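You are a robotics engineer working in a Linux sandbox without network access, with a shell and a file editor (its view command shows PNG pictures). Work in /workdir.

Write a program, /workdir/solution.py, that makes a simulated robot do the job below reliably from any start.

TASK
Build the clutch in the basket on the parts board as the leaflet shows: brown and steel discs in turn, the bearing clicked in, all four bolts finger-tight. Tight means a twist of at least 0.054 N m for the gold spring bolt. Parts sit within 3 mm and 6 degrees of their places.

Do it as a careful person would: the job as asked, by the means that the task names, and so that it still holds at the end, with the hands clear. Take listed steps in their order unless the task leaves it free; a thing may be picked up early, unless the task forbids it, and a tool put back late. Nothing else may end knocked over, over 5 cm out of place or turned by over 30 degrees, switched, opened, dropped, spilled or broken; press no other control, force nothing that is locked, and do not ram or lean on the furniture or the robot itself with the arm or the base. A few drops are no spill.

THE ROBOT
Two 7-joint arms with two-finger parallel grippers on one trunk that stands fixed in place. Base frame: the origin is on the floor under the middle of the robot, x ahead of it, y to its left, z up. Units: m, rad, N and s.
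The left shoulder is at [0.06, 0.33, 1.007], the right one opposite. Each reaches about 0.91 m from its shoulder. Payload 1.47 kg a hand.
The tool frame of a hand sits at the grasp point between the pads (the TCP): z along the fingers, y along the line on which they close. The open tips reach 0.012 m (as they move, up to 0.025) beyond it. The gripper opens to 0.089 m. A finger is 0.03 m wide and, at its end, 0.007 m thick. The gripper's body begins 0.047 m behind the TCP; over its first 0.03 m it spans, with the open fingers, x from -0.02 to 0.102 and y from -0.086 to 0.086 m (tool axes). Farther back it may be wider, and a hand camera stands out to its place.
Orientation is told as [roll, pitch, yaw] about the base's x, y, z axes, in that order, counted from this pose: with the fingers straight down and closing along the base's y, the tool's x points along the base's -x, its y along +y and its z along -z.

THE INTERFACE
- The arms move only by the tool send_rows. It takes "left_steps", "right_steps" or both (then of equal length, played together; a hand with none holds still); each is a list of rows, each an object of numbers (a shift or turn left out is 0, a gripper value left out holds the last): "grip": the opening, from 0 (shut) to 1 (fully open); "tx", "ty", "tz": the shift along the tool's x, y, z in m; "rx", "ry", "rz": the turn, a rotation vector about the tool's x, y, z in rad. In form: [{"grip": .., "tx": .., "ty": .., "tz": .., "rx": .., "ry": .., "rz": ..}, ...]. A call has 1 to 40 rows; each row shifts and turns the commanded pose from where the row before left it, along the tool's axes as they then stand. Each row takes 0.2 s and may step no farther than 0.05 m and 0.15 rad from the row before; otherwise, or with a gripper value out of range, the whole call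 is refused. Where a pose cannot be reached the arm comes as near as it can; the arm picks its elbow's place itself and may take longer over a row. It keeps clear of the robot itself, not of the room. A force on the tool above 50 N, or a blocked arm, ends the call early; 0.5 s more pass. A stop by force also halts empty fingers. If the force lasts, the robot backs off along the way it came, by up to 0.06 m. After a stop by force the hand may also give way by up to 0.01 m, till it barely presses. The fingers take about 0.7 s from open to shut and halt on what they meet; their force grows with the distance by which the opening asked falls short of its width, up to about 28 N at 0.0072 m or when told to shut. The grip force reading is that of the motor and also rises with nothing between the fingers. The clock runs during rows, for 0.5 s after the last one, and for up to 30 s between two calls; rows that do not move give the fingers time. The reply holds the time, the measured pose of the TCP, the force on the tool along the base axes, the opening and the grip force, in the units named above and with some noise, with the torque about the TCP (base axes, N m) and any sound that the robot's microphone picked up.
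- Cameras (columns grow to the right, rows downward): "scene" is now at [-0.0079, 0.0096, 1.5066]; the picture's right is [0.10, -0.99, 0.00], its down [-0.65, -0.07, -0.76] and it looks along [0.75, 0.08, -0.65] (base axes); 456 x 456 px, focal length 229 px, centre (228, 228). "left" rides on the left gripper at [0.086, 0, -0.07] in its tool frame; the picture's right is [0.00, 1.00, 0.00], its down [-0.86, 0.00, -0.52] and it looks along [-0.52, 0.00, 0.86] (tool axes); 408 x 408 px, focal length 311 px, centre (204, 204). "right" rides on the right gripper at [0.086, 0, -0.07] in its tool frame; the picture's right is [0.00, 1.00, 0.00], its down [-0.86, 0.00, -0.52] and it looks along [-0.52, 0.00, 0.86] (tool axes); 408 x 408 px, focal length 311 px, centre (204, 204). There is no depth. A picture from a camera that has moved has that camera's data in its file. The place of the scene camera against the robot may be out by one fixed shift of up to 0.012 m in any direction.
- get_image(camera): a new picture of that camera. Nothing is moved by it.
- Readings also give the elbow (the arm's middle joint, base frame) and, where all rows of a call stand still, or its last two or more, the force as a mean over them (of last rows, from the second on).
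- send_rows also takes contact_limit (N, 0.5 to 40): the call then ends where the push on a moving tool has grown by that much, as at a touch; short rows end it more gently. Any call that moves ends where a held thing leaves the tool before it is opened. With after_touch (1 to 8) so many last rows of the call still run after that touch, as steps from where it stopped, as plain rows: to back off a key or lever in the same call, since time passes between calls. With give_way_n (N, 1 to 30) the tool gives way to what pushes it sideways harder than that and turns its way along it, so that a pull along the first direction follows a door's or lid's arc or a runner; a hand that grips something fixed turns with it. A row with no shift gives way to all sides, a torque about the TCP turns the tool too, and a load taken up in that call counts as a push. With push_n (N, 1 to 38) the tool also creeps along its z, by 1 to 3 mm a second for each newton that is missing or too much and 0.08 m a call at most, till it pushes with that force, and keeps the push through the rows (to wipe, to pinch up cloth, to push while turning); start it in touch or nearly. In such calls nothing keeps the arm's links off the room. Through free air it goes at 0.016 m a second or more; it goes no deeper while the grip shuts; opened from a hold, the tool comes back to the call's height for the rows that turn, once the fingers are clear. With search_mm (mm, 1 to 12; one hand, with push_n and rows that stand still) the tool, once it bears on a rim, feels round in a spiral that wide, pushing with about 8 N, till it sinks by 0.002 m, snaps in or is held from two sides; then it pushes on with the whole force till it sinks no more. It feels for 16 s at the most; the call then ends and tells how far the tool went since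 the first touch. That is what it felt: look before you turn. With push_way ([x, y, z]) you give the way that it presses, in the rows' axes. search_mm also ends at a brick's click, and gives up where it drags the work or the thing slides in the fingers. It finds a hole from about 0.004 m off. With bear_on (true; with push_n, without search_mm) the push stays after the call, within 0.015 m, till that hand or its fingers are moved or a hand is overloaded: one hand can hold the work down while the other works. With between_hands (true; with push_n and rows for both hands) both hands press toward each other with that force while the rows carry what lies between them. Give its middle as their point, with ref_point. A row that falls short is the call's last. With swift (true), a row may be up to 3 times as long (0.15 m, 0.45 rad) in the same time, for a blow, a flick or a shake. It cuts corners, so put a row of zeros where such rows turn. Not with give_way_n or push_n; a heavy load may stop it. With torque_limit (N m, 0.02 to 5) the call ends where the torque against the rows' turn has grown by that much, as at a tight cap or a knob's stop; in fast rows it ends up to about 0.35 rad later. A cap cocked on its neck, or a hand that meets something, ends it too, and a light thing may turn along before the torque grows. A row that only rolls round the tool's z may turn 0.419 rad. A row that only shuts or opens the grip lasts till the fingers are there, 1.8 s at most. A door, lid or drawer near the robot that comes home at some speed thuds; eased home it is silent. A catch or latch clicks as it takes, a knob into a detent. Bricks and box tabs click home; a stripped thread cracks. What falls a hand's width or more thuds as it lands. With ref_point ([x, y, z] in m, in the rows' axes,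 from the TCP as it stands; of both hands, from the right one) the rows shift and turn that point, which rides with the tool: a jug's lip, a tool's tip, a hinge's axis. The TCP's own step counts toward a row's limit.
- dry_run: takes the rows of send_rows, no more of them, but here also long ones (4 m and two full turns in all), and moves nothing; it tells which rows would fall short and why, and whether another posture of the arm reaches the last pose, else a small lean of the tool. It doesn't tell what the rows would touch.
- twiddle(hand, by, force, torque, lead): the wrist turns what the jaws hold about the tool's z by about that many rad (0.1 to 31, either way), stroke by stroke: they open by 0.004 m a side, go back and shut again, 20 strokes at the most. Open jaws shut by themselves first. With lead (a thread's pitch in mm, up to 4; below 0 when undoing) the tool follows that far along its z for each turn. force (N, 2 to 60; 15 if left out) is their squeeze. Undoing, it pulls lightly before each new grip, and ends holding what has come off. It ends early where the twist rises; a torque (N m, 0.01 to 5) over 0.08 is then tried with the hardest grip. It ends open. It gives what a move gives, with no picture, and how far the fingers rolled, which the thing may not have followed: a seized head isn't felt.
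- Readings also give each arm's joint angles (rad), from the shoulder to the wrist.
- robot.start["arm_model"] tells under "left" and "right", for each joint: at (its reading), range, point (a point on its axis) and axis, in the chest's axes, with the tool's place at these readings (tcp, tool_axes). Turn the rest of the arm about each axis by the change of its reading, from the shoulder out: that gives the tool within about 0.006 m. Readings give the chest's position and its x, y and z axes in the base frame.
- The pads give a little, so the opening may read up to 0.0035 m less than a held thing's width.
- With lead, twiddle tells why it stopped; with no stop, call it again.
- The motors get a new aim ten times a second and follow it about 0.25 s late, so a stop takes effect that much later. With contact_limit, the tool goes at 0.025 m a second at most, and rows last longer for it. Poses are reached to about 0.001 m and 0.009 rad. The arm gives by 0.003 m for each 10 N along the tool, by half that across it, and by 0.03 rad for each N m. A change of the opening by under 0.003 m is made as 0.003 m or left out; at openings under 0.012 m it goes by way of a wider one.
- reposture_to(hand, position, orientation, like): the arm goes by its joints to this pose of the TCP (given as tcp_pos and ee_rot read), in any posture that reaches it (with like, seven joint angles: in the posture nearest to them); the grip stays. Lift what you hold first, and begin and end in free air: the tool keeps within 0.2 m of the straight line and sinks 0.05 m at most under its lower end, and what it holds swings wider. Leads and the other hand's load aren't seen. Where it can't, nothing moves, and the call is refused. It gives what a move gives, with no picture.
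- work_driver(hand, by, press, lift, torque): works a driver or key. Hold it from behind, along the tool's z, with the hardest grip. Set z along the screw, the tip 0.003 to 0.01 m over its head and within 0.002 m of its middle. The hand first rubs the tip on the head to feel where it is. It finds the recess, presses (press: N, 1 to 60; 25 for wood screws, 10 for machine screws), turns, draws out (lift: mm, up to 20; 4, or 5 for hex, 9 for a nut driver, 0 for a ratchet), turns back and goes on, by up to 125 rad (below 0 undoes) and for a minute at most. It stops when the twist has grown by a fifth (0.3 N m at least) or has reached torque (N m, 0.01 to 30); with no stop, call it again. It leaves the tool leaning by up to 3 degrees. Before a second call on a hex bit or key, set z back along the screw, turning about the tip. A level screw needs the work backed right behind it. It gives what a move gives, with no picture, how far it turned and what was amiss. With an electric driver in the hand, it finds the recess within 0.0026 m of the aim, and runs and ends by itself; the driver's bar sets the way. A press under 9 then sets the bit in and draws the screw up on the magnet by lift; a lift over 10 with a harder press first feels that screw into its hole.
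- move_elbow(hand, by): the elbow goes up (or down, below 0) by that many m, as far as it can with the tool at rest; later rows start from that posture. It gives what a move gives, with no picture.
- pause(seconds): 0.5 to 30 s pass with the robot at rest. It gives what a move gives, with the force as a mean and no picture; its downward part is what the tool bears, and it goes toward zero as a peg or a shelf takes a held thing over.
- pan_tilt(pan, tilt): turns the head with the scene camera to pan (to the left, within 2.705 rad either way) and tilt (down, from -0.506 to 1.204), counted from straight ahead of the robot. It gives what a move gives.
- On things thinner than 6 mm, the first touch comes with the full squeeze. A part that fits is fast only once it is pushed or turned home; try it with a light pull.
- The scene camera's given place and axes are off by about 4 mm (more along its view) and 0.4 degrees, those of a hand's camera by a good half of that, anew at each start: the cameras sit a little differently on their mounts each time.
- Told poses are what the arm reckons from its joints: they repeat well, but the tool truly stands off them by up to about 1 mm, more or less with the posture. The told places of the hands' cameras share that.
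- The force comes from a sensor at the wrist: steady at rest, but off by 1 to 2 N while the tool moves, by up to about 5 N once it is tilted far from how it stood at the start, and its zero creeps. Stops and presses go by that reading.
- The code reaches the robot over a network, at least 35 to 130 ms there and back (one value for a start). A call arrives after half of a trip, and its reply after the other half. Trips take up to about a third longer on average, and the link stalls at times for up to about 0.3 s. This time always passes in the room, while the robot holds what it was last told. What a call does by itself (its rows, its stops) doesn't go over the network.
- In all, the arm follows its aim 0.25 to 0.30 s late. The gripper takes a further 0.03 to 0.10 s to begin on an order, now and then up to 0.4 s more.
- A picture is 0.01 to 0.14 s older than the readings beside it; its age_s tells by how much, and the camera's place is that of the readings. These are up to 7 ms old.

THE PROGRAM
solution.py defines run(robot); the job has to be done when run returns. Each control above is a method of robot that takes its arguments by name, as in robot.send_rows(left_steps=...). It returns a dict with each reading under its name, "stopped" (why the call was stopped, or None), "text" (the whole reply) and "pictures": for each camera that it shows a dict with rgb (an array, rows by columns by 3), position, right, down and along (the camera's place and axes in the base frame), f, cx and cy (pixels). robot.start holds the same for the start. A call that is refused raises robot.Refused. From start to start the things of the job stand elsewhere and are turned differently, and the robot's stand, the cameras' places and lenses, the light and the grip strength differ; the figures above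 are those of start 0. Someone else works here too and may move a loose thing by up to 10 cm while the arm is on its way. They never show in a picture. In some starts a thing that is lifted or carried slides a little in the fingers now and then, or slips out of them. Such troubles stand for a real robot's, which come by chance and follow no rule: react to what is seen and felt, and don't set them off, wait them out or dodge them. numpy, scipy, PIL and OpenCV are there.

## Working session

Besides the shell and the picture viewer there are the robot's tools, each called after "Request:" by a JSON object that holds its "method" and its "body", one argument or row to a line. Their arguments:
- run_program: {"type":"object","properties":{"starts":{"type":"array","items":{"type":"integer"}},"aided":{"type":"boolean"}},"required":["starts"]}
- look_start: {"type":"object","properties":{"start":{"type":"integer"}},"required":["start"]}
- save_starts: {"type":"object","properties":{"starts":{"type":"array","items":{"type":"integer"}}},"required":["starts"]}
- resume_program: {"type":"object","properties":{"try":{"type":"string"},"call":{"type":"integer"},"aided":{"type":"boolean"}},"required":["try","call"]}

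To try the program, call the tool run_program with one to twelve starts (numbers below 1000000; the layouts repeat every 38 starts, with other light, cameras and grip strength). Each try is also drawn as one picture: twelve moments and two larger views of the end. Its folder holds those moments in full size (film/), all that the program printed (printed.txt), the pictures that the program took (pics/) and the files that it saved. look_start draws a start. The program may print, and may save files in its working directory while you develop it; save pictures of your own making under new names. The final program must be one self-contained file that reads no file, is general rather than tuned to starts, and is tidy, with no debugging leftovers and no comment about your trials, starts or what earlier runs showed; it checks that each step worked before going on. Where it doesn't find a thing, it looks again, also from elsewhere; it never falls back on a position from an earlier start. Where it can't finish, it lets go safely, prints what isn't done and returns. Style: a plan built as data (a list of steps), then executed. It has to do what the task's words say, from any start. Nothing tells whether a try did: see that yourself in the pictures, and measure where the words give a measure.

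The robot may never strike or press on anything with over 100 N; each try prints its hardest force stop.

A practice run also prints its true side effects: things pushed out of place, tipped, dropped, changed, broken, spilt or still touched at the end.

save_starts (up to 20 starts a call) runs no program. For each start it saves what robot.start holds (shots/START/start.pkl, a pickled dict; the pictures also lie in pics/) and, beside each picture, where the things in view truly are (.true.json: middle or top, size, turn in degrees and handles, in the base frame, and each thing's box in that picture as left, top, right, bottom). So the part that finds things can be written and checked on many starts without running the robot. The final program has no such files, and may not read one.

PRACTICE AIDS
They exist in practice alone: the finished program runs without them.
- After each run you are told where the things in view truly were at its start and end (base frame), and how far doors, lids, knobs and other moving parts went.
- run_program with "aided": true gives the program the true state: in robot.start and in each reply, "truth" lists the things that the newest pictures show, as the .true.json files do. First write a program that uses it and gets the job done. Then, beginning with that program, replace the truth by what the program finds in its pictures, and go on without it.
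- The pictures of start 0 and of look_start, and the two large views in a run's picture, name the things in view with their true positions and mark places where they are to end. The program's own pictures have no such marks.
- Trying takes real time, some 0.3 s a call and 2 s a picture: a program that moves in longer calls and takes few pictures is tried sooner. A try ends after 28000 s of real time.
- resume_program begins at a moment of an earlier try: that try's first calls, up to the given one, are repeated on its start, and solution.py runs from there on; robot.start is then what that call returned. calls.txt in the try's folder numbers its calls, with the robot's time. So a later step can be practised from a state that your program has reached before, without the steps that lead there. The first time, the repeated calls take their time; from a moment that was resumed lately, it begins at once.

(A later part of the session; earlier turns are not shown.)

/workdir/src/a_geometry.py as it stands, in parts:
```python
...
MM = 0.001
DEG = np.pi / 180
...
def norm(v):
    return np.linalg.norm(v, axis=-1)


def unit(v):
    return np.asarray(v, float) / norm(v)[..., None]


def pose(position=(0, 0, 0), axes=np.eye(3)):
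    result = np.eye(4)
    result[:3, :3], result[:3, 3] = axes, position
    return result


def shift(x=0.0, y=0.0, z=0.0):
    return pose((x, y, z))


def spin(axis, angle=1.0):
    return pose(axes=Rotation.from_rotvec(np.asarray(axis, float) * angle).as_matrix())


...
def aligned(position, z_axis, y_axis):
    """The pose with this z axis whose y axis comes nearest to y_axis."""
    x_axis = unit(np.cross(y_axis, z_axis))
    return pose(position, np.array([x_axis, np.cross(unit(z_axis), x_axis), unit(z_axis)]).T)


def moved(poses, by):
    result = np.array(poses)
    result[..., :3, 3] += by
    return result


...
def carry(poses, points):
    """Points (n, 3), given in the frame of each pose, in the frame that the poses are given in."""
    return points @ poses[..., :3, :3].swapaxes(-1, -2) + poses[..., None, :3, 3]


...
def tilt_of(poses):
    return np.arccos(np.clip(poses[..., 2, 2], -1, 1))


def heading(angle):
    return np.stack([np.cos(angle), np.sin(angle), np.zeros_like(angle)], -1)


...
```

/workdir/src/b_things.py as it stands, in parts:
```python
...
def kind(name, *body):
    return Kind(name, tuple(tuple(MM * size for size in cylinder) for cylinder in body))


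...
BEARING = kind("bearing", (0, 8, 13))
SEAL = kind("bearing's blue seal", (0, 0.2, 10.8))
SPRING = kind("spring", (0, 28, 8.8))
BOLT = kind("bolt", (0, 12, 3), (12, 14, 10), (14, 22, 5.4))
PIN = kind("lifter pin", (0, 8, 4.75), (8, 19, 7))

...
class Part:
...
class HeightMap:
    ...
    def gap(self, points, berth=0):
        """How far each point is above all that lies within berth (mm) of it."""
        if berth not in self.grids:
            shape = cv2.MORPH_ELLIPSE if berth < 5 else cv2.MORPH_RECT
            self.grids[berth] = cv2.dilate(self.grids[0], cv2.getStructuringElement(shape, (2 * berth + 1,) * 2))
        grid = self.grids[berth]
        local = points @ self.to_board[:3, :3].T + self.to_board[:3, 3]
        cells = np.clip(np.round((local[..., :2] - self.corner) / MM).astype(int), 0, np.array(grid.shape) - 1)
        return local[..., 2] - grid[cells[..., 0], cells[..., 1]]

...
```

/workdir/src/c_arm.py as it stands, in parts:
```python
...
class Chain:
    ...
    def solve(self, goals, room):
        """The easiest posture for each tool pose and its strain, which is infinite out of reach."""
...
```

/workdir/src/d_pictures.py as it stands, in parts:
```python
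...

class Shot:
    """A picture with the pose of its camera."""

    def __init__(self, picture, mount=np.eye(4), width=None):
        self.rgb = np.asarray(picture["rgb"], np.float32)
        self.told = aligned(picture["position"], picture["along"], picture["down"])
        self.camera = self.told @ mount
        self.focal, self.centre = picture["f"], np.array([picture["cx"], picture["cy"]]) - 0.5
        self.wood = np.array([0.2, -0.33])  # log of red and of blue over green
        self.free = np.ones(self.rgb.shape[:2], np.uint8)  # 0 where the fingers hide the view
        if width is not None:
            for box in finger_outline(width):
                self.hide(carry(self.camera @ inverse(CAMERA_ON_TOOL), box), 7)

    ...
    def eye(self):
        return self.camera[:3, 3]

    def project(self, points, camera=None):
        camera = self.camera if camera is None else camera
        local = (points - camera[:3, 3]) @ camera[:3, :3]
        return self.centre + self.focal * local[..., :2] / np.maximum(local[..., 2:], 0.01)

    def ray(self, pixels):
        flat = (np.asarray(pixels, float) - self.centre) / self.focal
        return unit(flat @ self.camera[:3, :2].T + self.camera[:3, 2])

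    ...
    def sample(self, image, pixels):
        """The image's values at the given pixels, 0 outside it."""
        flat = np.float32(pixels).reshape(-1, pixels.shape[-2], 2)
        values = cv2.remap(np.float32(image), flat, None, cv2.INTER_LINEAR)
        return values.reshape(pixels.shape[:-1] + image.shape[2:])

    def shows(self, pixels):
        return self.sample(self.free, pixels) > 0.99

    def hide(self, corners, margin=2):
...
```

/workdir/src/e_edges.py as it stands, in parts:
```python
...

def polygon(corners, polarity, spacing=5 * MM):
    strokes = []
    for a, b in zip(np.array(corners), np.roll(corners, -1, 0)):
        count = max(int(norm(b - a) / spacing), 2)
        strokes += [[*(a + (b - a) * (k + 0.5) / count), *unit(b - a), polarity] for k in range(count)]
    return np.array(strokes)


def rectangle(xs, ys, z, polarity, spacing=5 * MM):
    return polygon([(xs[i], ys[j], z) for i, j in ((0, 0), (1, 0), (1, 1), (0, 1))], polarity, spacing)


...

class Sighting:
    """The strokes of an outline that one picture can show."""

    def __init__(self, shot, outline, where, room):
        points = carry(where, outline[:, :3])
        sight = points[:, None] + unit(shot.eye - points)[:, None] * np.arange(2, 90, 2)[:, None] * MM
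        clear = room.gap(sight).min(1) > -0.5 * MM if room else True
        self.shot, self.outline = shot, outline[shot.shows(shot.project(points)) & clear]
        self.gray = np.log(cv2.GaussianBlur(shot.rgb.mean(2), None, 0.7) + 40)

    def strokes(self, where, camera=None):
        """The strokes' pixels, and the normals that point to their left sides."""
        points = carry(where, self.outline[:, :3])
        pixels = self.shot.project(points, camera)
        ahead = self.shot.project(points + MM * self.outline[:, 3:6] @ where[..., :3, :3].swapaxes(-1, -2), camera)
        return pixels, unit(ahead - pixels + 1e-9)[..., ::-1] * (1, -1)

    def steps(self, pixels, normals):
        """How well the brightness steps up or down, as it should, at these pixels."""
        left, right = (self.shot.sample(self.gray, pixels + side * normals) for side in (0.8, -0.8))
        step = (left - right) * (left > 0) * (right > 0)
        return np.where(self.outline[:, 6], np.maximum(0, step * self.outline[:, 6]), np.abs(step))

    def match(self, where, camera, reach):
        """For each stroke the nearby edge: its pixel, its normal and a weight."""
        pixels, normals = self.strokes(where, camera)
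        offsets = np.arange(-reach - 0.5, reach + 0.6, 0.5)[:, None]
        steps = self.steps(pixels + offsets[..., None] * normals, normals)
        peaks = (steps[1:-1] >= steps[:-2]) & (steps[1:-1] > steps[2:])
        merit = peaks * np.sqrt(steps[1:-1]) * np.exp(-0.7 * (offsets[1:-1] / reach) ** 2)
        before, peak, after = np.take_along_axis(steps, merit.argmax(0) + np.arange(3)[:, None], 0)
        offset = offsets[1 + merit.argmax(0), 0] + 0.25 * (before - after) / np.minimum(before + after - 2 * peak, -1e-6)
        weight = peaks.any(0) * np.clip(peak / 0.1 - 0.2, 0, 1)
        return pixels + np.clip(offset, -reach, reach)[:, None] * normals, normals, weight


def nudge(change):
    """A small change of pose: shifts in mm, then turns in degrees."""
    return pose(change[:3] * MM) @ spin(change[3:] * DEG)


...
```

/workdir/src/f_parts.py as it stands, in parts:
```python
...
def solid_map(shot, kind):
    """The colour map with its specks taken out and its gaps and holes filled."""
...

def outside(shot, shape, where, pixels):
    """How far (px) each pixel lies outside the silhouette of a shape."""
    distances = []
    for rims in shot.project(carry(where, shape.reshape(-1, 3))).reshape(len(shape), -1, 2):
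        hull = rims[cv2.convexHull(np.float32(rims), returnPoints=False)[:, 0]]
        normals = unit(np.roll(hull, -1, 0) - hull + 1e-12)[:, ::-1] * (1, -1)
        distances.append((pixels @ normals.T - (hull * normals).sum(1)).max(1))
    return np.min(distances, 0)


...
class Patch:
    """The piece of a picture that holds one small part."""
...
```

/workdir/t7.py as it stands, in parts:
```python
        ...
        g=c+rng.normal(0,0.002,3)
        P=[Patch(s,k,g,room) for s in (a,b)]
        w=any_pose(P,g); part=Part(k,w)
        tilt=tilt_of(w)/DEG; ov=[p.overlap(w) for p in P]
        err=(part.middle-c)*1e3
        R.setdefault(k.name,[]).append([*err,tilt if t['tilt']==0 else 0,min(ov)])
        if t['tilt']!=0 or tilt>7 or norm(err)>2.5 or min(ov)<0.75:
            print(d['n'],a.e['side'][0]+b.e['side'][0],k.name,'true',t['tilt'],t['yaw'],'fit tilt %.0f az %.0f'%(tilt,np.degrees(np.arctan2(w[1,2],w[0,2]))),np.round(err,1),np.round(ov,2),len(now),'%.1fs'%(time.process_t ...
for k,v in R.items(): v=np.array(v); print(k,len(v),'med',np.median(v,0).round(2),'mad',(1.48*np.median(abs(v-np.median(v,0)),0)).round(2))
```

View /workdir/v/a.png

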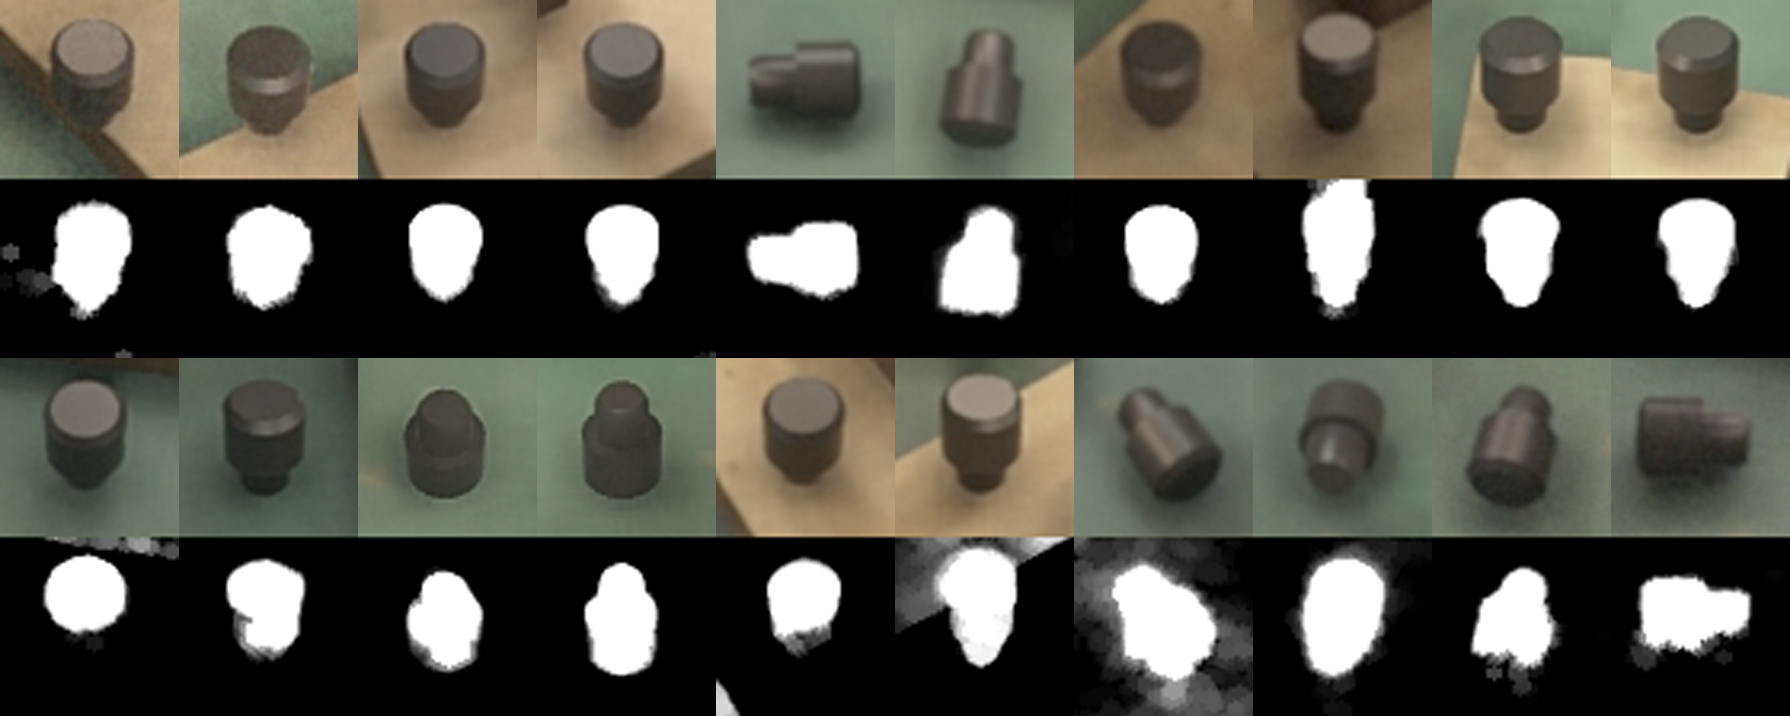

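```bash
cd /workdir; python - <<'EOF'
s=open('src/e_edges.py').read()
a=s.index('def polygon('); b=s.index('def rectangle(')
s=s[:a]+'''def polygon(corners, polarity, spacing=5 * MM):
    sides = np.roll(corners, -1, 0) - corners
    ends = np.cumsum(norm(sides))
    runs = np.arange(spacing / 2, ends[-1], spacing)
    side = np.searchsorted(ends, runs)
    ways = unit(sides[side])
    return np.column_stack([np.array(corners)[side] + sides[side] - ways * (ends[side] - runs)[:, None], ways, [polarity] * len(runs)])


'''+s[b:]
s=s[:s.index('class Sighting:')]+'''class Sighting:
    """The strokes of an outline that one picture can show.

    Edges are sought in the picture's brightness, or in the given layers: the first of these has
    to step as the strokes' polarity says, the others may step either way.
    """

    def __init__(self, shot, outline, where, room, layers=None):
        points = carry(where, outline[:, :3])
        sight = points[:, None] + unit(shot.eye - points)[:, None] * np.arange(2, 90, 2)[:, None] * MM
        clear = room.gap(sight).min(1) > -0.7 * MM if room else True
        self.shot, self.outline = shot, outline[shot.shows(shot.project(points)) & clear]
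        self.layers = shot.layers[..., :1] if layers is None else layers

    def strokes(self, where, camera=None):
        """The strokes' pixels, and the normals that point to their left sides."""
        points = carry(where, self.outline[:, :3])
        pixels = self.shot.project(points, camera)
        ahead = self.shot.project(points + MM * self.outline[:, 3:6] @ where[..., :3, :3].swapaxes(-1, -2), camera)
        return pixels, unit(ahead - pixels + 1e-9)[..., ::-1] * (1, -1)

    def steps(self, pixels, normals):
        """How strong an edge of the right sort lies at each of these pixels."""
        step = self.shot.sample(self.layers, pixels + 0.8 * normals) - self.shot.sample(self.layers, pixels - 0.8 * normals)
        first = np.where(self.outline[:, 6], step[..., 0] * self.outline[:, 6], np.abs(step[..., 0]))
        return np.maximum(0, first + norm(step[..., 1:]))

    def merit(self, pixels, normals):
        return np.sqrt(np.minimum(self.steps(pixels, normals), 0.6)).sum(-1)

    def match(self, where, camera, reach):
        """For each stroke the nearby edge: its pixel, its normal and a weight."""
        pixels, normals = self.strokes(where, camera)
        offsets = np.arange(-reach - 0.5, reach + 0.6, 0.5)[:, None]
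        steps = self.steps(pixels + offsets[..., None] * normals, normals)
        peaks = (steps[1:-1] >= steps[:-2]) & (steps[1:-1] > steps[2:])
        best = (peaks * np.sqrt(steps[1:-1]) * np.exp(-0.7 * (offsets[1:-1] / reach) ** 2)).argmax(0)
        before, peak, after = np.take_along_axis(steps, best + np.arange(3)[:, None], 0)
        offset = offsets[1 + best, 0] + 0.25 * (before - after) / np.minimum(before + after - 2 * peak, -1e-6)
        weight = peaks.any(0) * np.clip(peak / 0.1 - 0.2, 0, 1)
        return pixels + np.clip(offset, -reach, reach)[:, None] * normals, normals, weight


def sightings_of(shots, outline, where, room):
    return [Sighting(shot, outline, where, room) for shot in shots]


def nudge(change):
    """A small change of pose: shifts in mm, then turns in degrees."""
    return pose(change[:3] * MM) @ spin(change[3:] * DEG)


def scan(sightings, where, span, swing=0.0, cell=1.0 * MM, lever=50 * MM):
    """The pose, within a shift of span and a turn of swing, whose outline lies on the most edges."""
    ticks = np.arange(-round(span / cell), round(span / cell) + 1) * cell
    shifts = np.array([shift(x, y) for x in ticks for y in ticks])
    best, turn = (0.0, where), cell / lever
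    for angle in np.arange(-round(swing / turn), round(swing / turn) + 1) * turn:
        poses = where @ shifts @ spin(Z, angle)
        score = sum((sighting.merit(*sighting.strokes(poses)) for sighting in sightings), np.zeros(1))
        if score.max() > best[0]:
            best = score.max(), poses[score.argmax()]
    return best[1]


def fit_edges(sightings, where, play, reaches=(3, 2, 1.5), mount_play=(0,) * 6):
    """Moves a thing till its outline lies on the pictures' edges.

    play tells how far each of the pose's six freedoms may be off (mm and degrees); mount_play
    tells the same of the camera on its mount. Returns the pose, the share of the strokes that
    lie on an edge, and the change of the mount.
    """
    plays = np.array([*play, *mount_play], float)
    freedoms = np.eye(12)[plays > 0]
    stiffness = 4 / plays[plays > 0] ** 2

    def unpack(values):
        return where @ nudge((values @ freedoms)[:6]), nudge((values @ freedoms)[6:])

    def misses(values):
        thing, mount = unpack(values)
        return np.concatenate([((s.shot.project(carry(thing, s.outline[:, :3]), s.shot.camera @ mount) - pixels) * normals).sum(1)
                               for s, (pixels, normals, _) in zip(sightings, matches)])

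    values = np.zeros(len(freedoms))
    if sum(len(sighting.outline) for sighting in sightings) < 10:
        return where, 0.0, np.eye(4)
    for reach in reaches:
        thing, mount = unpack(values)
        matches = [sighting.match(thing, sighting.shot.camera @ mount, reach) for sighting in sightings]
        weights, miss = np.concatenate([weight for _, _, weight in matches]), misses(values)
        slopes = np.array([(misses(values + step) - miss) / 0.01 for step in 0.01 * np.eye(len(values))]).T
        change = np.zeros(len(values))
        for tolerance in np.geomspace(0.9, 0.35, 5) * reach:
            weighted = slopes.T * weights / (1 + ((miss + slopes @ change) / tolerance) ** 2) ** 2
            change = -np.linalg.solve(weighted @ slopes + np.diag(stiffness), weighted @ miss + stiffness * values)
        values = values + change
    thing, mount = unpack(values)
    return thing, float(np.mean((np.abs(misses(values)) < 0.8) & (weights > 0.2))), mount
'''
open('src/e_edges.py','w').write(s)

s=open('src/d_pictures.py').read()
s=s.replace('''    def __init__(self, picture, mount=np.eye(4), width=None):
        self.rgb = np.asarray(picture["rgb"], np.float32)
''','''    def __init__(self, picture, mount=np.eye(4), width=None, wood=WOOD):
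        self.rgb, self.wood = np.asarray(picture["rgb"], np.float32), wood
        soft = np.log(cv2.GaussianBlur(self.rgb, None, 0.7) + 40)
        self.layers = soft @ np.float32([[1 / 3, 1.2, 0], [1 / 3, -1.2, -1.2], [1 / 3, 0, 1.2]])  # light, warm, cool
''')
s=s.replace('''        self.wood = np.array([0.2, -0.33])  # log of red and of blue over green
''','')
s=s.replace('''class Shot:''','''WOOD = np.array([0.2, -0.33])  # the board's colour: logs of red and of blue over green


class Shot:''')
s=s.replace('''        """The image's values at the given pixels, 0 outside it."""
        flat = np.float32(pixels).reshape(-1, pixels.shape[-2], 2)
        values = cv2.remap(np.float32(image), flat, None, cv2.INTER_LINEAR)
        return values.reshape(pixels.shape[:-1] + image.shape[2:])

    def shows(self, pixels):
        return self.sample(self.free, pixels) > 0.99
''','''        """The image's values at the given pixels."""
        if not pixels.size:
            return np.zeros(pixels.shape[:-1] + image.shape[2:])
        flat = np.float32(pixels).reshape(-1, pixels.shape[-2], 2)
        values = cv2.remap(np.float32(image), flat, None, cv2.INTER_LINEAR, borderMode=cv2.BORDER_REPLICATE)
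        return values.reshape(pixels.shape[:-1] + image.shape[2:])

    def shows(self, pixels):
        return self.sample(self.free, pixels) > 0.99
''')
s=s.replace('''        self.free = np.ones(self.rgb.shape[:2], np.uint8)  # 0 where the fingers hide the view
''','''        self.free = np.pad(np.ones(np.array(self.rgb.shape[:2]) - 4, np.uint8), 2)  # 0 where the view is hidden
''')
open('src/d_pictures.py','w').write(s)

s=open('src/f_parts.py').read()
s=s[:s.index('def outside(')]+'''def shape_of(kind):
    """What the colour map shows of a part: the rims of its cylinders."""
    return SEAL.rims(32) + 7.8 * MM * Z if kind is BEARING else kind.rims(32)


def silhouette(shot, shape, where):
    """Strokes, in the part's frame, round the outline that a shape shows in a picture."""
    pixels = shot.project(carry(where, shape.reshape(-1, 3))).reshape(len(shape), -1, 2)
    hulls = [cv2.convexHull(np.float32(rims), clockwise=True, returnPoints=False)[:, 0] for rims in pixels]
    strokes = np.vstack([polygon(rims[hull], 1, 0.8 * MM) for rims, hull in zip(shape, hulls)])
    spots, bare = shot.project(carry(where, strokes[:, :3])), True
    for rims, hull in zip(pixels, hulls):
        normals = unit(np.roll(rims[hull], -1, 0) - rims[hull] + 1e-12)[:, ::-1] * (-1, 1)
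        bare = bare & ((spots @ normals.T - (rims[hull] * normals).sum(1)).max(1) > -0.1)
    return strokes[bare]


def meeting_point(shots, pixels, near):
    """The point nearest to the rays through these pixels, drawn a little toward a guess."""
    across = [np.eye(3) - np.outer(ray, ray) for ray in (shot.ray(pixel) for shot, pixel in zip(shots, pixels))]
    pull = np.diag([0, 0, 0.01])
    return np.linalg.solve(sum(across) + pull, sum(a @ shot.eye for a, shot in zip(across, shots)) + pull @ near)


def along_axis(middle, axis, kind):
    """The pose of a part with this middle and axis."""
    return aligned(middle - unit(axis) * kind.length / 2, axis, np.cross(axis, X + 0.01 * Y + 0.001 * Z))


class Study:
    """Close pictures of one small part, for working out how it lies."""

    def __init__(self, kind, shots, room):
        self.kind, self.shots, self.room, self.shape = kind, shots, room, shape_of(kind)
        trust = {BOLT: 0.4, PIN: 0.25}.get(kind, 1.0)  # in the colour map, as against plain edges
        self.maps = [solid_map(shot, kind) for shot in shots]
        self.layers = [np.dstack([trust * 0.6 * cv2.GaussianBlur(solid, None, 1.0), (1 - trust) * shot.layers])
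                       for shot, solid in zip(shots, self.maps)]

    def sightings(self, where, room):
        return [Sighting(shot, silhouette(shot, self.shape, where), where, room, layers)
                for shot, layers in zip(self.shots, self.layers)]

    def settle(self, where, reach):
        """Shifts a pose so that its silhouette fits best in each picture; also gives a score."""
        offsets = np.array(list(itertools.product(range(-reach, reach + 1), repeat=2)))[:, None]
        middle, score, spots = Part(self.kind, where).middle, 0.0, []
        for sighting in self.sightings(where, None):
            pixels, normals = sighting.strokes(where)
            merits = sighting.merit(pixels + offsets, normals) / max(len(pixels), 20)
            spots.append(sighting.shot.project(middle) + offsets[merits.argmax(), 0])
            score += merits.max()
        return score, moved(where, meeting_point(self.shots, spots, middle) - middle)

    def refine(self, where, play):
        for reaches in (3, 2), (2, 1.5):
            where = fit_edges(self.sightings(where, self.room), where, play, reaches)[0]
        return where

    def overlap(self, where):
        """For each picture, the share that the silhouette and the part's colour have in common."""
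        shares = []
        for shot, solid in zip(self.shots, self.maps):
            drawn = np.zeros(solid.shape, np.uint8)
            for rims in shot.project(carry(where, self.shape.reshape(-1, 3))).reshape(len(self.shape), -1, 2):
                cv2.fillConvexPoly(drawn, cv2.convexHull(np.int32(np.round(rims.clip(-999, 999)))), 1)
            near = cv2.dilate(drawn, np.ones((11, 11))) * shot.free
            shares.append((solid * drawn * near).sum() / ((np.maximum(solid, drawn) * near).sum() + 1))
        return np.array(shares)

    def score(self, where):
        """How well a pose agrees with the edges, the colour and with resting on something."""
        edges = np.mean([s.merit(*s.strokes(where)) / max(len(s.outline), 20) for s in self.sightings(where, self.room)])
        rims = carry(where, self.kind.rims().reshape(-1, 3))
        sunk, afloat = -self.room.gap(rims, -3).min(), self.room.gap(rims, 3).min()
        return edges + 0.15 * self.overlap(where).mean() - 0.02 * np.clip(max(sunk, afloat) / MM - 1, 0, 4)

    def any_pose(self, middle):
        """The pose of the part, however it lies; the pictures have to be from different sides."""
        fits = []
        for tilt in np.arange(0, 91 if self.kind in (SPRING, BEARING) else 181, 30) * DEG:
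            azimuths = np.linspace(0, 2 * np.pi, round(1 + 14 * np.sin(tilt)), endpoint=False)
            guesses = [self.settle(along_axis(middle, Z * np.cos(tilt) + heading(azimuth) * np.sin(tilt), self.kind), 8)
                       for azimuth in azimuths]
            for _, where in sorted(guesses, key=lambda guess: -guess[0])[:2]:
                where = self.refine(where, (4, 4, 4, 20, 20, 0))
                fits.append((self.score(where), where))
            if len(azimuths) == 1:
                where = self.refine(guesses[0][1], (4, 4, 4, 0, 0, 0))
                fits.append((self.score(where) + 0.015, where))
        self.fits = fits
        return max(fits, key=lambda fit: fit[0])[1]
'''
open('src/f_parts.py','w').write(s)
s=open('src/b_things.py').read()
s=s.replace('''            shape = cv2.MORPH_ELLIPSE if berth < 5 else cv2.MORPH_RECT
            self.grids[berth] = cv2.dilate(self.grids[0], cv2.getStructuringElement(shape, (2 * berth + 1,) * 2))
''','''            brush = cv2.getStructuringElement(cv2.MORPH_ELLIPSE if berth < 5 else cv2.MORPH_RECT, (2 * abs(berth) + 1,) * 2)
            self.grids[berth] = (cv2.dilate if berth > 0 else cv2.erode)(self.grids[0], brush)
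''').replace('''"""How far each point is above all that lies within berth (mm) of it."""''','''"""How far each point is above the highest (or, below 0, lowest) within berth (mm) of it."""''')
s=s.replace('PIN = kind("lifter pin", (0, 8, 4.75), (8, 19, 7))','PIN = kind("lifter pin", (0, 1.5, 3.7), (1.5, 8, 4.5), (8, 18, 7), (18, 19, 6.2))')
open('src/b_things.py','w').write(s)
s=open('t7.py').read()
s=s.replace("""        P=[Patch(s,k,g,room) for s in (a,b)]
        w=any_pose(P,g); part=Part(k,w)
        tilt=tilt_of(w)/DEG; ov=[p.overlap(w) for p in P]""","""        P=Study(k,[a,b],room)
        w=P.any_pose(g); part=Part(k,w)
        tilt=tilt_of(w)/DEG; ov=P.overlap(w)
        best=max(f[0] for f in P.fits); marg=best-max([f[0] for f in P.fits if (abs if k is SPRING else float)(f[1][:3,2]@w[:3,2])<0.85]+[0])""").replace("len(now),","len(now),'sc %.2f marg %.3f'%(best,marg),").replace("or min(ov)<0.75","or min(ov)<0.6 or marg<0.04")
open('t7.py','w').write(s)
EOF
python t7.py
```

```text
12 rr spring true 90 90.0 fit tilt 80 az -180 [0.6 0.1 1. ] [0.91 0.86] 1 sc 0.59 marg 0.166 0.7s
12 rr bolt true 180 -123.0 fit tilt 180 az 0 [-0.4 -0.4  0.3] [0.92 0.86] 1 sc 0.64 marg 0.047 1.0s
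17 ll bolt true 133 105.0 fit tilt 131 az -111 [0.7 0.4 1.6] [0.92 0.79] 1 sc 0.56 marg 0.046 0.9s
17 ll spring true 90 -92.0 fit tilt 86 az -2 [1.2 0.  0.4] [0.83 0.92] 1 sc 0.57 marg 0.184 0.6s
17 ll lifter pin true 90 -178.0 fit tilt 92 az -90 [ 0.2 -0.1  1. ] [0.75 0.75] 1 sc 0.50 marg 0.088 0.9s
45 rr spring true 0 -43.0 fit tilt 0 az 0 [-0.2  0.4  3.2] [0.82 0.81] 1 sc 0.43 marg 0.072 0.6s
48 ll spring true 90 -41.0 fit tilt 91 az -130 [ 0.8  0.6 -0.8] [0.83 0.79] 1 sc 0.43 marg 0.106 0.7s
48 ll spring true 0 86.0 fit tilt 2 az 39 [0.2 0.1 2.6] [0.9  0.81] 1 sc 0.54 marg 0.127 0.6s
48 ll spring true 0 45.0 fit tilt 7 az 102 [-0.  -0.6 -0.3] [0.94 0.83] 1 sc 0.60 marg 0.094 0.6s
51 ll bolt true 122 157.0 fit tilt 126 az 111 [ 0.6 -1.1  0.2] [0.75 0.78] 1 sc 0.45 marg 0.059 0.9s
51 rr bearing true 47 36.0 fit tilt 47 az -177 [-0.8  4.9 -5.3] [0.9 0. ] 1 sc 0.25 marg 0.014 0.4s
51 rr lifter pin true 0 -171.0 fit tilt 0 az 0 [-0.2  0.3 -0.1] [0.59 0.64] 1 sc 0.54 marg 0.135 0.9s
54 rr bolt true 0 -71.0 fit tilt 0 az 0 [ 0.1 -0.2  0.4] [0.92 0.87] 1 sc 0.67 marg 0.039 0.9s
54 rr bearing true 49 -118.0 fit tilt 50 az -91 [0.2 0.2 0.4] [0.96 0.95] 0 sc 0.70 marg 0.160 0.4s
54 rr spring true 0 146.0 fit tilt 0 az 0 [-0.2  0.3  2.7] [0.83 0.86] 1 sc 0.53 marg 0.142 0.6s
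54 rr lifter pin true 180 24.0 fit tilt 180 az 0 [-0.1  0.1  1.2] [0.69 0.73] 1 sc 0.62 marg 0.124 0.9s
65 rr lifter pin true 0 -95.0 fit tilt 4 az -68 [-0.   0.2  0.7] [0.59 0.66] 1 sc 0.55 marg 0.102 0.9s
65 rr spring true 90 0.0 fit tilt 95 az -92 [ 0.6  0.3 -0.1] [0.89 0.87] 1 sc 0.57 marg 0.266 0.6s
70 ll spring true 90 -91.0 fit tilt 90 az -1 [-1.3 -0.7 -0.9] [0.82 0.82] 1 sc 0.48 marg 0.125 0.6s
70 ll bolt true 180 -160.0 fit tilt 180 az 0 [ 0.8 -0.3  0.4] [0.9  0.83] 1 sc 0.60 marg 0.058 0.9s
70 rr spring true 0 -99.0 fit tilt 0 az 0 [0.3 0.2 2.5] [0.82 0.85] 1 sc 0.50 marg 0.103 0.6s
70 rr bolt true 180 -174.0 fit tilt 180 az 0 [ 0.3 -0.2  1.3] [0.77 0.82] 1 sc 0.59 marg 0.041 0.9s
70 rr lifter pin true 90 1.0 fit tilt 94 az -88 [0.3 0.3 0.8] [0.72 0.84] 1 sc 0.52 marg 0.059 0.9s
72 ll spring true 0 -39.0 fit tilt 9 az 98 [0.  1.6 2.4] [0.92 0.78] 1 sc 0.54 marg 0.242 0.6s
72 rr bolt true 0 -112.0 fit tilt 12 az 53 [-0.9  0.3  0.5] [0.88 0.78] 1 sc 0.53 marg 0.051 0.9s
72 rr bolt true 12 -33.0 fit tilt 11 az -115 [-0.5  0.5  1.1] [0.9  0.91] 1 sc 0.59 marg 0.084 0.9s
72 rr spring true 0 -1.0 fit tilt 60 az -28 [-3.1  5.1  3.6] [0. 0.] 0 sc 0.01 marg 0.003 0.6s
72 rr lifter pin true 90 117.0 fit tilt 87 az -148 [-0.3 -0.2  1.2] [0.64 0.74] 1 sc 0.47 marg 0.041 0.9s
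bolt 40 med [0.13 0.01 0.68 0.   0.87] mad [0.29 0.35 0.46 0.   0.05]
spring 40 med [0.19 0.16 0.19 0.   0.86] mad [0.36 0.35 1.56 0.   0.04]
lifter pin 10 med [-0.05  0.25  0.71  0.    0.69] mad [0.26 0.45 0.38 0.   0.05]
bearing 9 med [0.09 0.18 0.44 0.   0.92] mad [0.65 0.22 0.42 0.   0.02]
```

```bash
cd /workdir && ls && ls src dev && wc -l src/* && cat src/a_geometry.py src/b_things.py
```

```text
build.sh
dev
mk.sh
pics
runs
sheet.py
shots
show.py
show2.py
solution.py
src
start0
t1.py
t2.py
t3.py
t4.py
t5.py
t6.py
t7.py
tri.py
v
dev:
Bs.pkl
base.py
c1.py
cal.pkl
colours.pkl
e1.py
e10.py
e11.py
e12.py
e13.py
e14.py
e2.py
e3.py
e4.py
e5.py
e6.py
e7.py
e8.py
e9.py
kin.py
lib.py
plan.py

src:
a_geometry.py
b_things.py
c_arm.py
d_pictures.py
e_edges.py
f_parts.py
  110 src/a_geometry.py
  142 src/b_things.py
  303 src/c_arm.py
  102 src/d_pictures.py
  140 src/e_edges.py
  134 src/f_parts.py
  931 total
"""Builds the clutch of the leaflet in the basket on the parts board.

The job is a list of steps (PLAN, at the end of the file). Each step finds its part with the
cameras, fits it, and checks the result before the next one begins.

Poses are 4 x 4 matrices in the robot's base frame. Lengths are in m and angles in rad.
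"""
import itertools
from dataclasses import dataclass, field

import cv2
import numpy as np
from scipy.optimize import least_squares
from scipy.spatial.transform import Rotation

MM = 0.001
DEG = np.pi / 180
X, Y, Z = np.eye(3)


class Setback(Exception):
    """A try at a step went wrong in a way that another try may mend."""


# --------------------------------------------------------------------------- geometry

def norm(v):
    return np.linalg.norm(v, axis=-1)


def unit(v):
    return np.asarray(v, float) / norm(v)[..., None]


def pose(position=(0, 0, 0), axes=np.eye(3)):
    result = np.eye(4)
    result[:3, :3], result[:3, 3] = axes, position
    return result


def shift(x=0.0, y=0.0, z=0.0):
    return pose((x, y, z))


def spin(axis, angle=1.0):
    return pose(axes=Rotation.from_rotvec(np.asarray(axis, float) * angle).as_matrix())


def level(x, y, z, yaw=0.0):
    return shift(x, y, z) @ spin(Z, yaw)


def aligned(position, z_axis, y_axis):
    """The pose with this z axis whose y axis comes nearest to y_axis."""
    x_axis = unit(np.cross(y_axis, z_axis))
    return pose(position, np.array([x_axis, np.cross(unit(z_axis), x_axis), unit(z_axis)]).T)


def moved(poses, by):
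    result = np.array(poses)
    result[..., :3, 3] += by
    return result


def inverse(poses):
    return np.linalg.inv(poses)


def carry(poses, points):
    """Points (n, 3), given in the frame of each pose, in the frame that the poses are given in."""
    return points @ poses[..., :3, :3].swapaxes(-1, -2) + poses[..., None, :3, 3]


def rotation_vector(poses):
    return Rotation.from_matrix(poses[..., :3, :3]).as_rotvec()


def yaw_of(poses):
    return np.arctan2(poses[..., 1, 0], poses[..., 0, 0])


def tilt_of(poses):
    return np.arccos(np.clip(poses[..., 2, 2], -1, 1))


def heading(angle):
    return np.stack([np.cos(angle), np.sin(angle), np.zeros_like(angle)], -1)


def wrapped(angle, period=2 * np.pi):
    return (angle + period / 2) % period - period / 2


def between(start, end, step=0.04, turn=0.14):
    """Evenly spaced poses on the straight way from start (left out) to end."""
    way, rotation = end[:3, 3] - start[:3, 3], rotation_vector(inverse(start) @ end)
    count = int(np.ceil(max(norm(way) / step, norm(rotation) / turn, 1) - 1e-9))
    return [moved(start @ spin(rotation, k / count), way * k / count) for k in range(1, count + 1)]


def box_points(xs, ys, zs, spacing):
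    """Points on the faces of a box."""
    ticks = [np.linspace(a, b, int(np.ceil(abs(b - a) / spacing)) + 1) for a, b in (xs, ys, zs)]
    grid = np.stack(np.meshgrid(*ticks), -1).reshape(-1, 3)
    return grid[((grid == grid.min(0)) | (grid == grid.max(0))).any(1)]


def circle(radius, z=0.0, count=24, x=0.0, y=0.0):
    return heading(np.arange(count) * 2 * np.pi / count) * radius + (x, y, z)


# --------------------------------------------------------------------------- the things of the job
# The board's frame and the basket's frame have their origin in the middle of the mat's top, with
# x pointing away from the front edge. A part's frame has z along its axis, from its lower end up.

MAT_HEIGHT = 0.754  # above the floor; refined by touch
MAT_HALF = 80 * MM
BOARD_TOP, TABLE_TOP = -2 * MM, -14 * MM
BOARD_X, BOARD_Y = (-0.15, 0.13), (-0.35, 0.29)
RACK_Y, RACK_SLOTS = 0.208, -0.118 + 0.036 * np.arange(7)
FURNITURE = [  # x from, x to, y from, y to, top
    (*BOARD_X, *BOARD_Y, BOARD_TOP),
    (-MAT_HALF, MAT_HALF, -MAT_HALF, MAT_HALF, 0.0),
    (-0.140, 0.120, 0.148, 0.268, 0.023),  # disc rack
    (-0.109, -0.081, -0.316, -0.114, 0.017),  # bolt rail
    (0.022, 0.058, -0.308, -0.272, 0.011),  # pin block
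    *[(-0.036, -0.024, y - 0.006, y + 0.006, 0.007) for y in (-0.14, -0.19, -0.24, -0.29)],  # pegs
    *[(0.225 + 0.01 * k, 0.50, -0.22, 0.22, 0.03 * (k + 1)) for k in range(9)],  # leaflet
    (-0.90, 0.70, -0.90, -0.72, 2.0),  # wall
]

WALL_INSIDE, WALL_OUTSIDE, WALL_TOP, SLOT_HALF = 56 * MM, 60.6 * MM, 46 * MM, 9.4 * MM
GEAR_RADIUS, GEAR_TOP = 69 * MM, 9 * MM
HUB_INSIDE, HUB_OUTSIDE, HUB_TOP = 39.5 * MM, 44.5 * MM, 34.5 * MM
SHAFT_TOP, STACK_FLOOR = 30 * MM, 19 * MM
POST_RADIUS, POST_HOLE, POST_TOP = 4.5 * MM, 2.65 * MM, 56 * MM
POSTS = 27 * MM * heading(np.array([-45, 45, -135, 135]) * DEG)
PLATE_FACE, CUP_RADIUS = 15 * MM, 10 * MM


@dataclass(frozen=True)
class Kind:
    name: str
    body: tuple  # cylinders along the axis: from, to, radius

    @property
    def length(self):
        return self.body[-1][1]

    @property
    def radius(self):
        return max(radius for _, _, radius in self.body)

    def rims(self, count=24):
        """For each cylinder, points round its two ends."""
        return np.array([np.vstack([circle(r, low, count), circle(r, high, count)])
                         for low, high, r in self.body])


def kind(name, *body):
    return Kind(name, tuple(tuple(MM * size for size in cylinder) for cylinder in body))


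BROWN = kind("brown disc", (0, 3, 62))
STEEL = kind("steel disc", (0, 1.6, 54))
PLATE = kind("pressure plate", (0, 12, 39), (12, 15, 54), (15, 26, 16.5))
BEARING = kind("bearing", (0, 8, 13))
SEAL = kind("bearing's blue seal", (0, 0.2, 10.8))
SPRING = kind("spring", (0, 28, 8.8))
BOLT = kind("bolt", (0, 12, 3), (12, 14, 10), (14, 22, 5.4))
PIN = kind("lifter pin", (0, 1.5, 3.7), (1.5, 8, 4.5), (8, 18, 7), (18, 19, 6.2))


@dataclass(eq=False)
class Part:
    kind: Kind
    pose: np.ndarray

    @property
    def middle(self):
        return self.pose[:3, 3] + self.pose[:3, 2] * self.kind.length / 2


class Bench:
    """What is known of the work place, and the room that it leaves for the arms."""

    CORNER, CELLS = np.array([-0.7, -0.9]), (1300, 1600)

    def __init__(self, board):
        self.board = board
        self.basket = board.copy()
        self.loose = []
        self.fitted = []

    def heights(self, without=None):
        """A map of the highest thing over each square millimetre, in the board's frame."""
        grid = np.full(self.CELLS, TABLE_TOP, np.float32)
        to_board = inverse(self.board)

        def raise_to(outline, top):
            cells = np.round((outline[:, 1::-1] - self.CORNER[::-1]) / MM).astype(np.int32)
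            cells = np.clip(cells, 0, np.array(self.CELLS[::-1]) - 1)
            column, row, columns, rows = cv2.boundingRect(cells)
            inside = np.zeros((rows, columns), np.uint8)
            cv2.fillConvexPoly(inside, cv2.convexHull(cells - (column, row)), 1)
            patch = grid[row:row + rows, column:column + columns]
            np.maximum(patch, top, out=patch, where=inside > 0)

        for x0, x1, y0, y1, top in FURNITURE:
            raise_to(np.array(list(itertools.product((x0, x1), (y0, y1)))), top)
        basket = to_board @ self.basket
        raise_to(carry(basket, circle(GEAR_RADIUS)), GEAR_TOP)
        raise_to(carry(basket, circle(WALL_OUTSIDE)), SHAFT_TOP)
        for inner, outer, top in (HUB_INSIDE, HUB_OUTSIDE, HUB_TOP), (WALL_INSIDE, WALL_OUTSIDE, WALL_TOP):
            ring = carry(basket, np.vstack([circle(inner, count=48), circle(outer, count=48)]))
            for k in range(48):
                raise_to(ring[[k - 1, k, 48 + (k - 1) % 48, 48 + k]], top)
        for x, y, _ in POSTS:
            raise_to(carry(basket, circle(POST_RADIUS, x=x, y=y)), POST_TOP)
        placed = [Part(part.kind, self.basket @ part.pose) for part in self.fitted]
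        for part in placed + [part for part in self.loose if part is not without]:
            for rims in carry(to_board @ part.pose, part.kind.rims().reshape(-1, 3)).reshape(-1, 48, 3):
                raise_to(rims, rims[:, 2].max())
        return HeightMap(grid, to_board, self.CORNER)


class HeightMap:
    def __init__(self, grid, to_board, corner):
        self.grids, self.to_board, self.corner = {0: grid}, to_board, corner

    def gap(self, points, berth=0):
        """How far each point is above the highest (or, below 0, lowest) within berth (mm) of it."""
        if berth not in self.grids:
            brush = cv2.getStructuringElement(cv2.MORPH_ELLIPSE if berth < 5 else cv2.MORPH_RECT, (2 * abs(berth) + 1,) * 2)
            self.grids[berth] = (cv2.dilate if berth > 0 else cv2.erode)(self.grids[0], brush)
        grid = self.grids[berth]
        local = points @ self.to_board[:3, :3].T + self.to_board[:3, 3]
        cells = np.clip(np.round((local[..., :2] - self.corner) / MM).astype(int), 0, np.array(grid.shape) - 1)
        return local[..., 2] - grid[cells[..., 0], cells[..., 1]]

    def hand_gap(self, tools, width, berth=1):
        """For each tool pose, how far the hand could sink before it touches something."""
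        fingers, body = hand_points(width)
        return np.minimum(self.gap(carry(tools, fingers), berth).min(-1),
                          self.gap(carry(tools, body), berth + 7).min(-1) - 4 * MM)

    def arm_gap(self, joints):
        """The same for the links between the given joint positions."""
        shares = np.linspace(0, 1, 5)[:, None, None, None]
        points = joints[:, 2:6] * shares + joints[:, 3:7] * (1 - shares)
        return self.gap(points, 62).min((0, 2)) - 62 * MM
```

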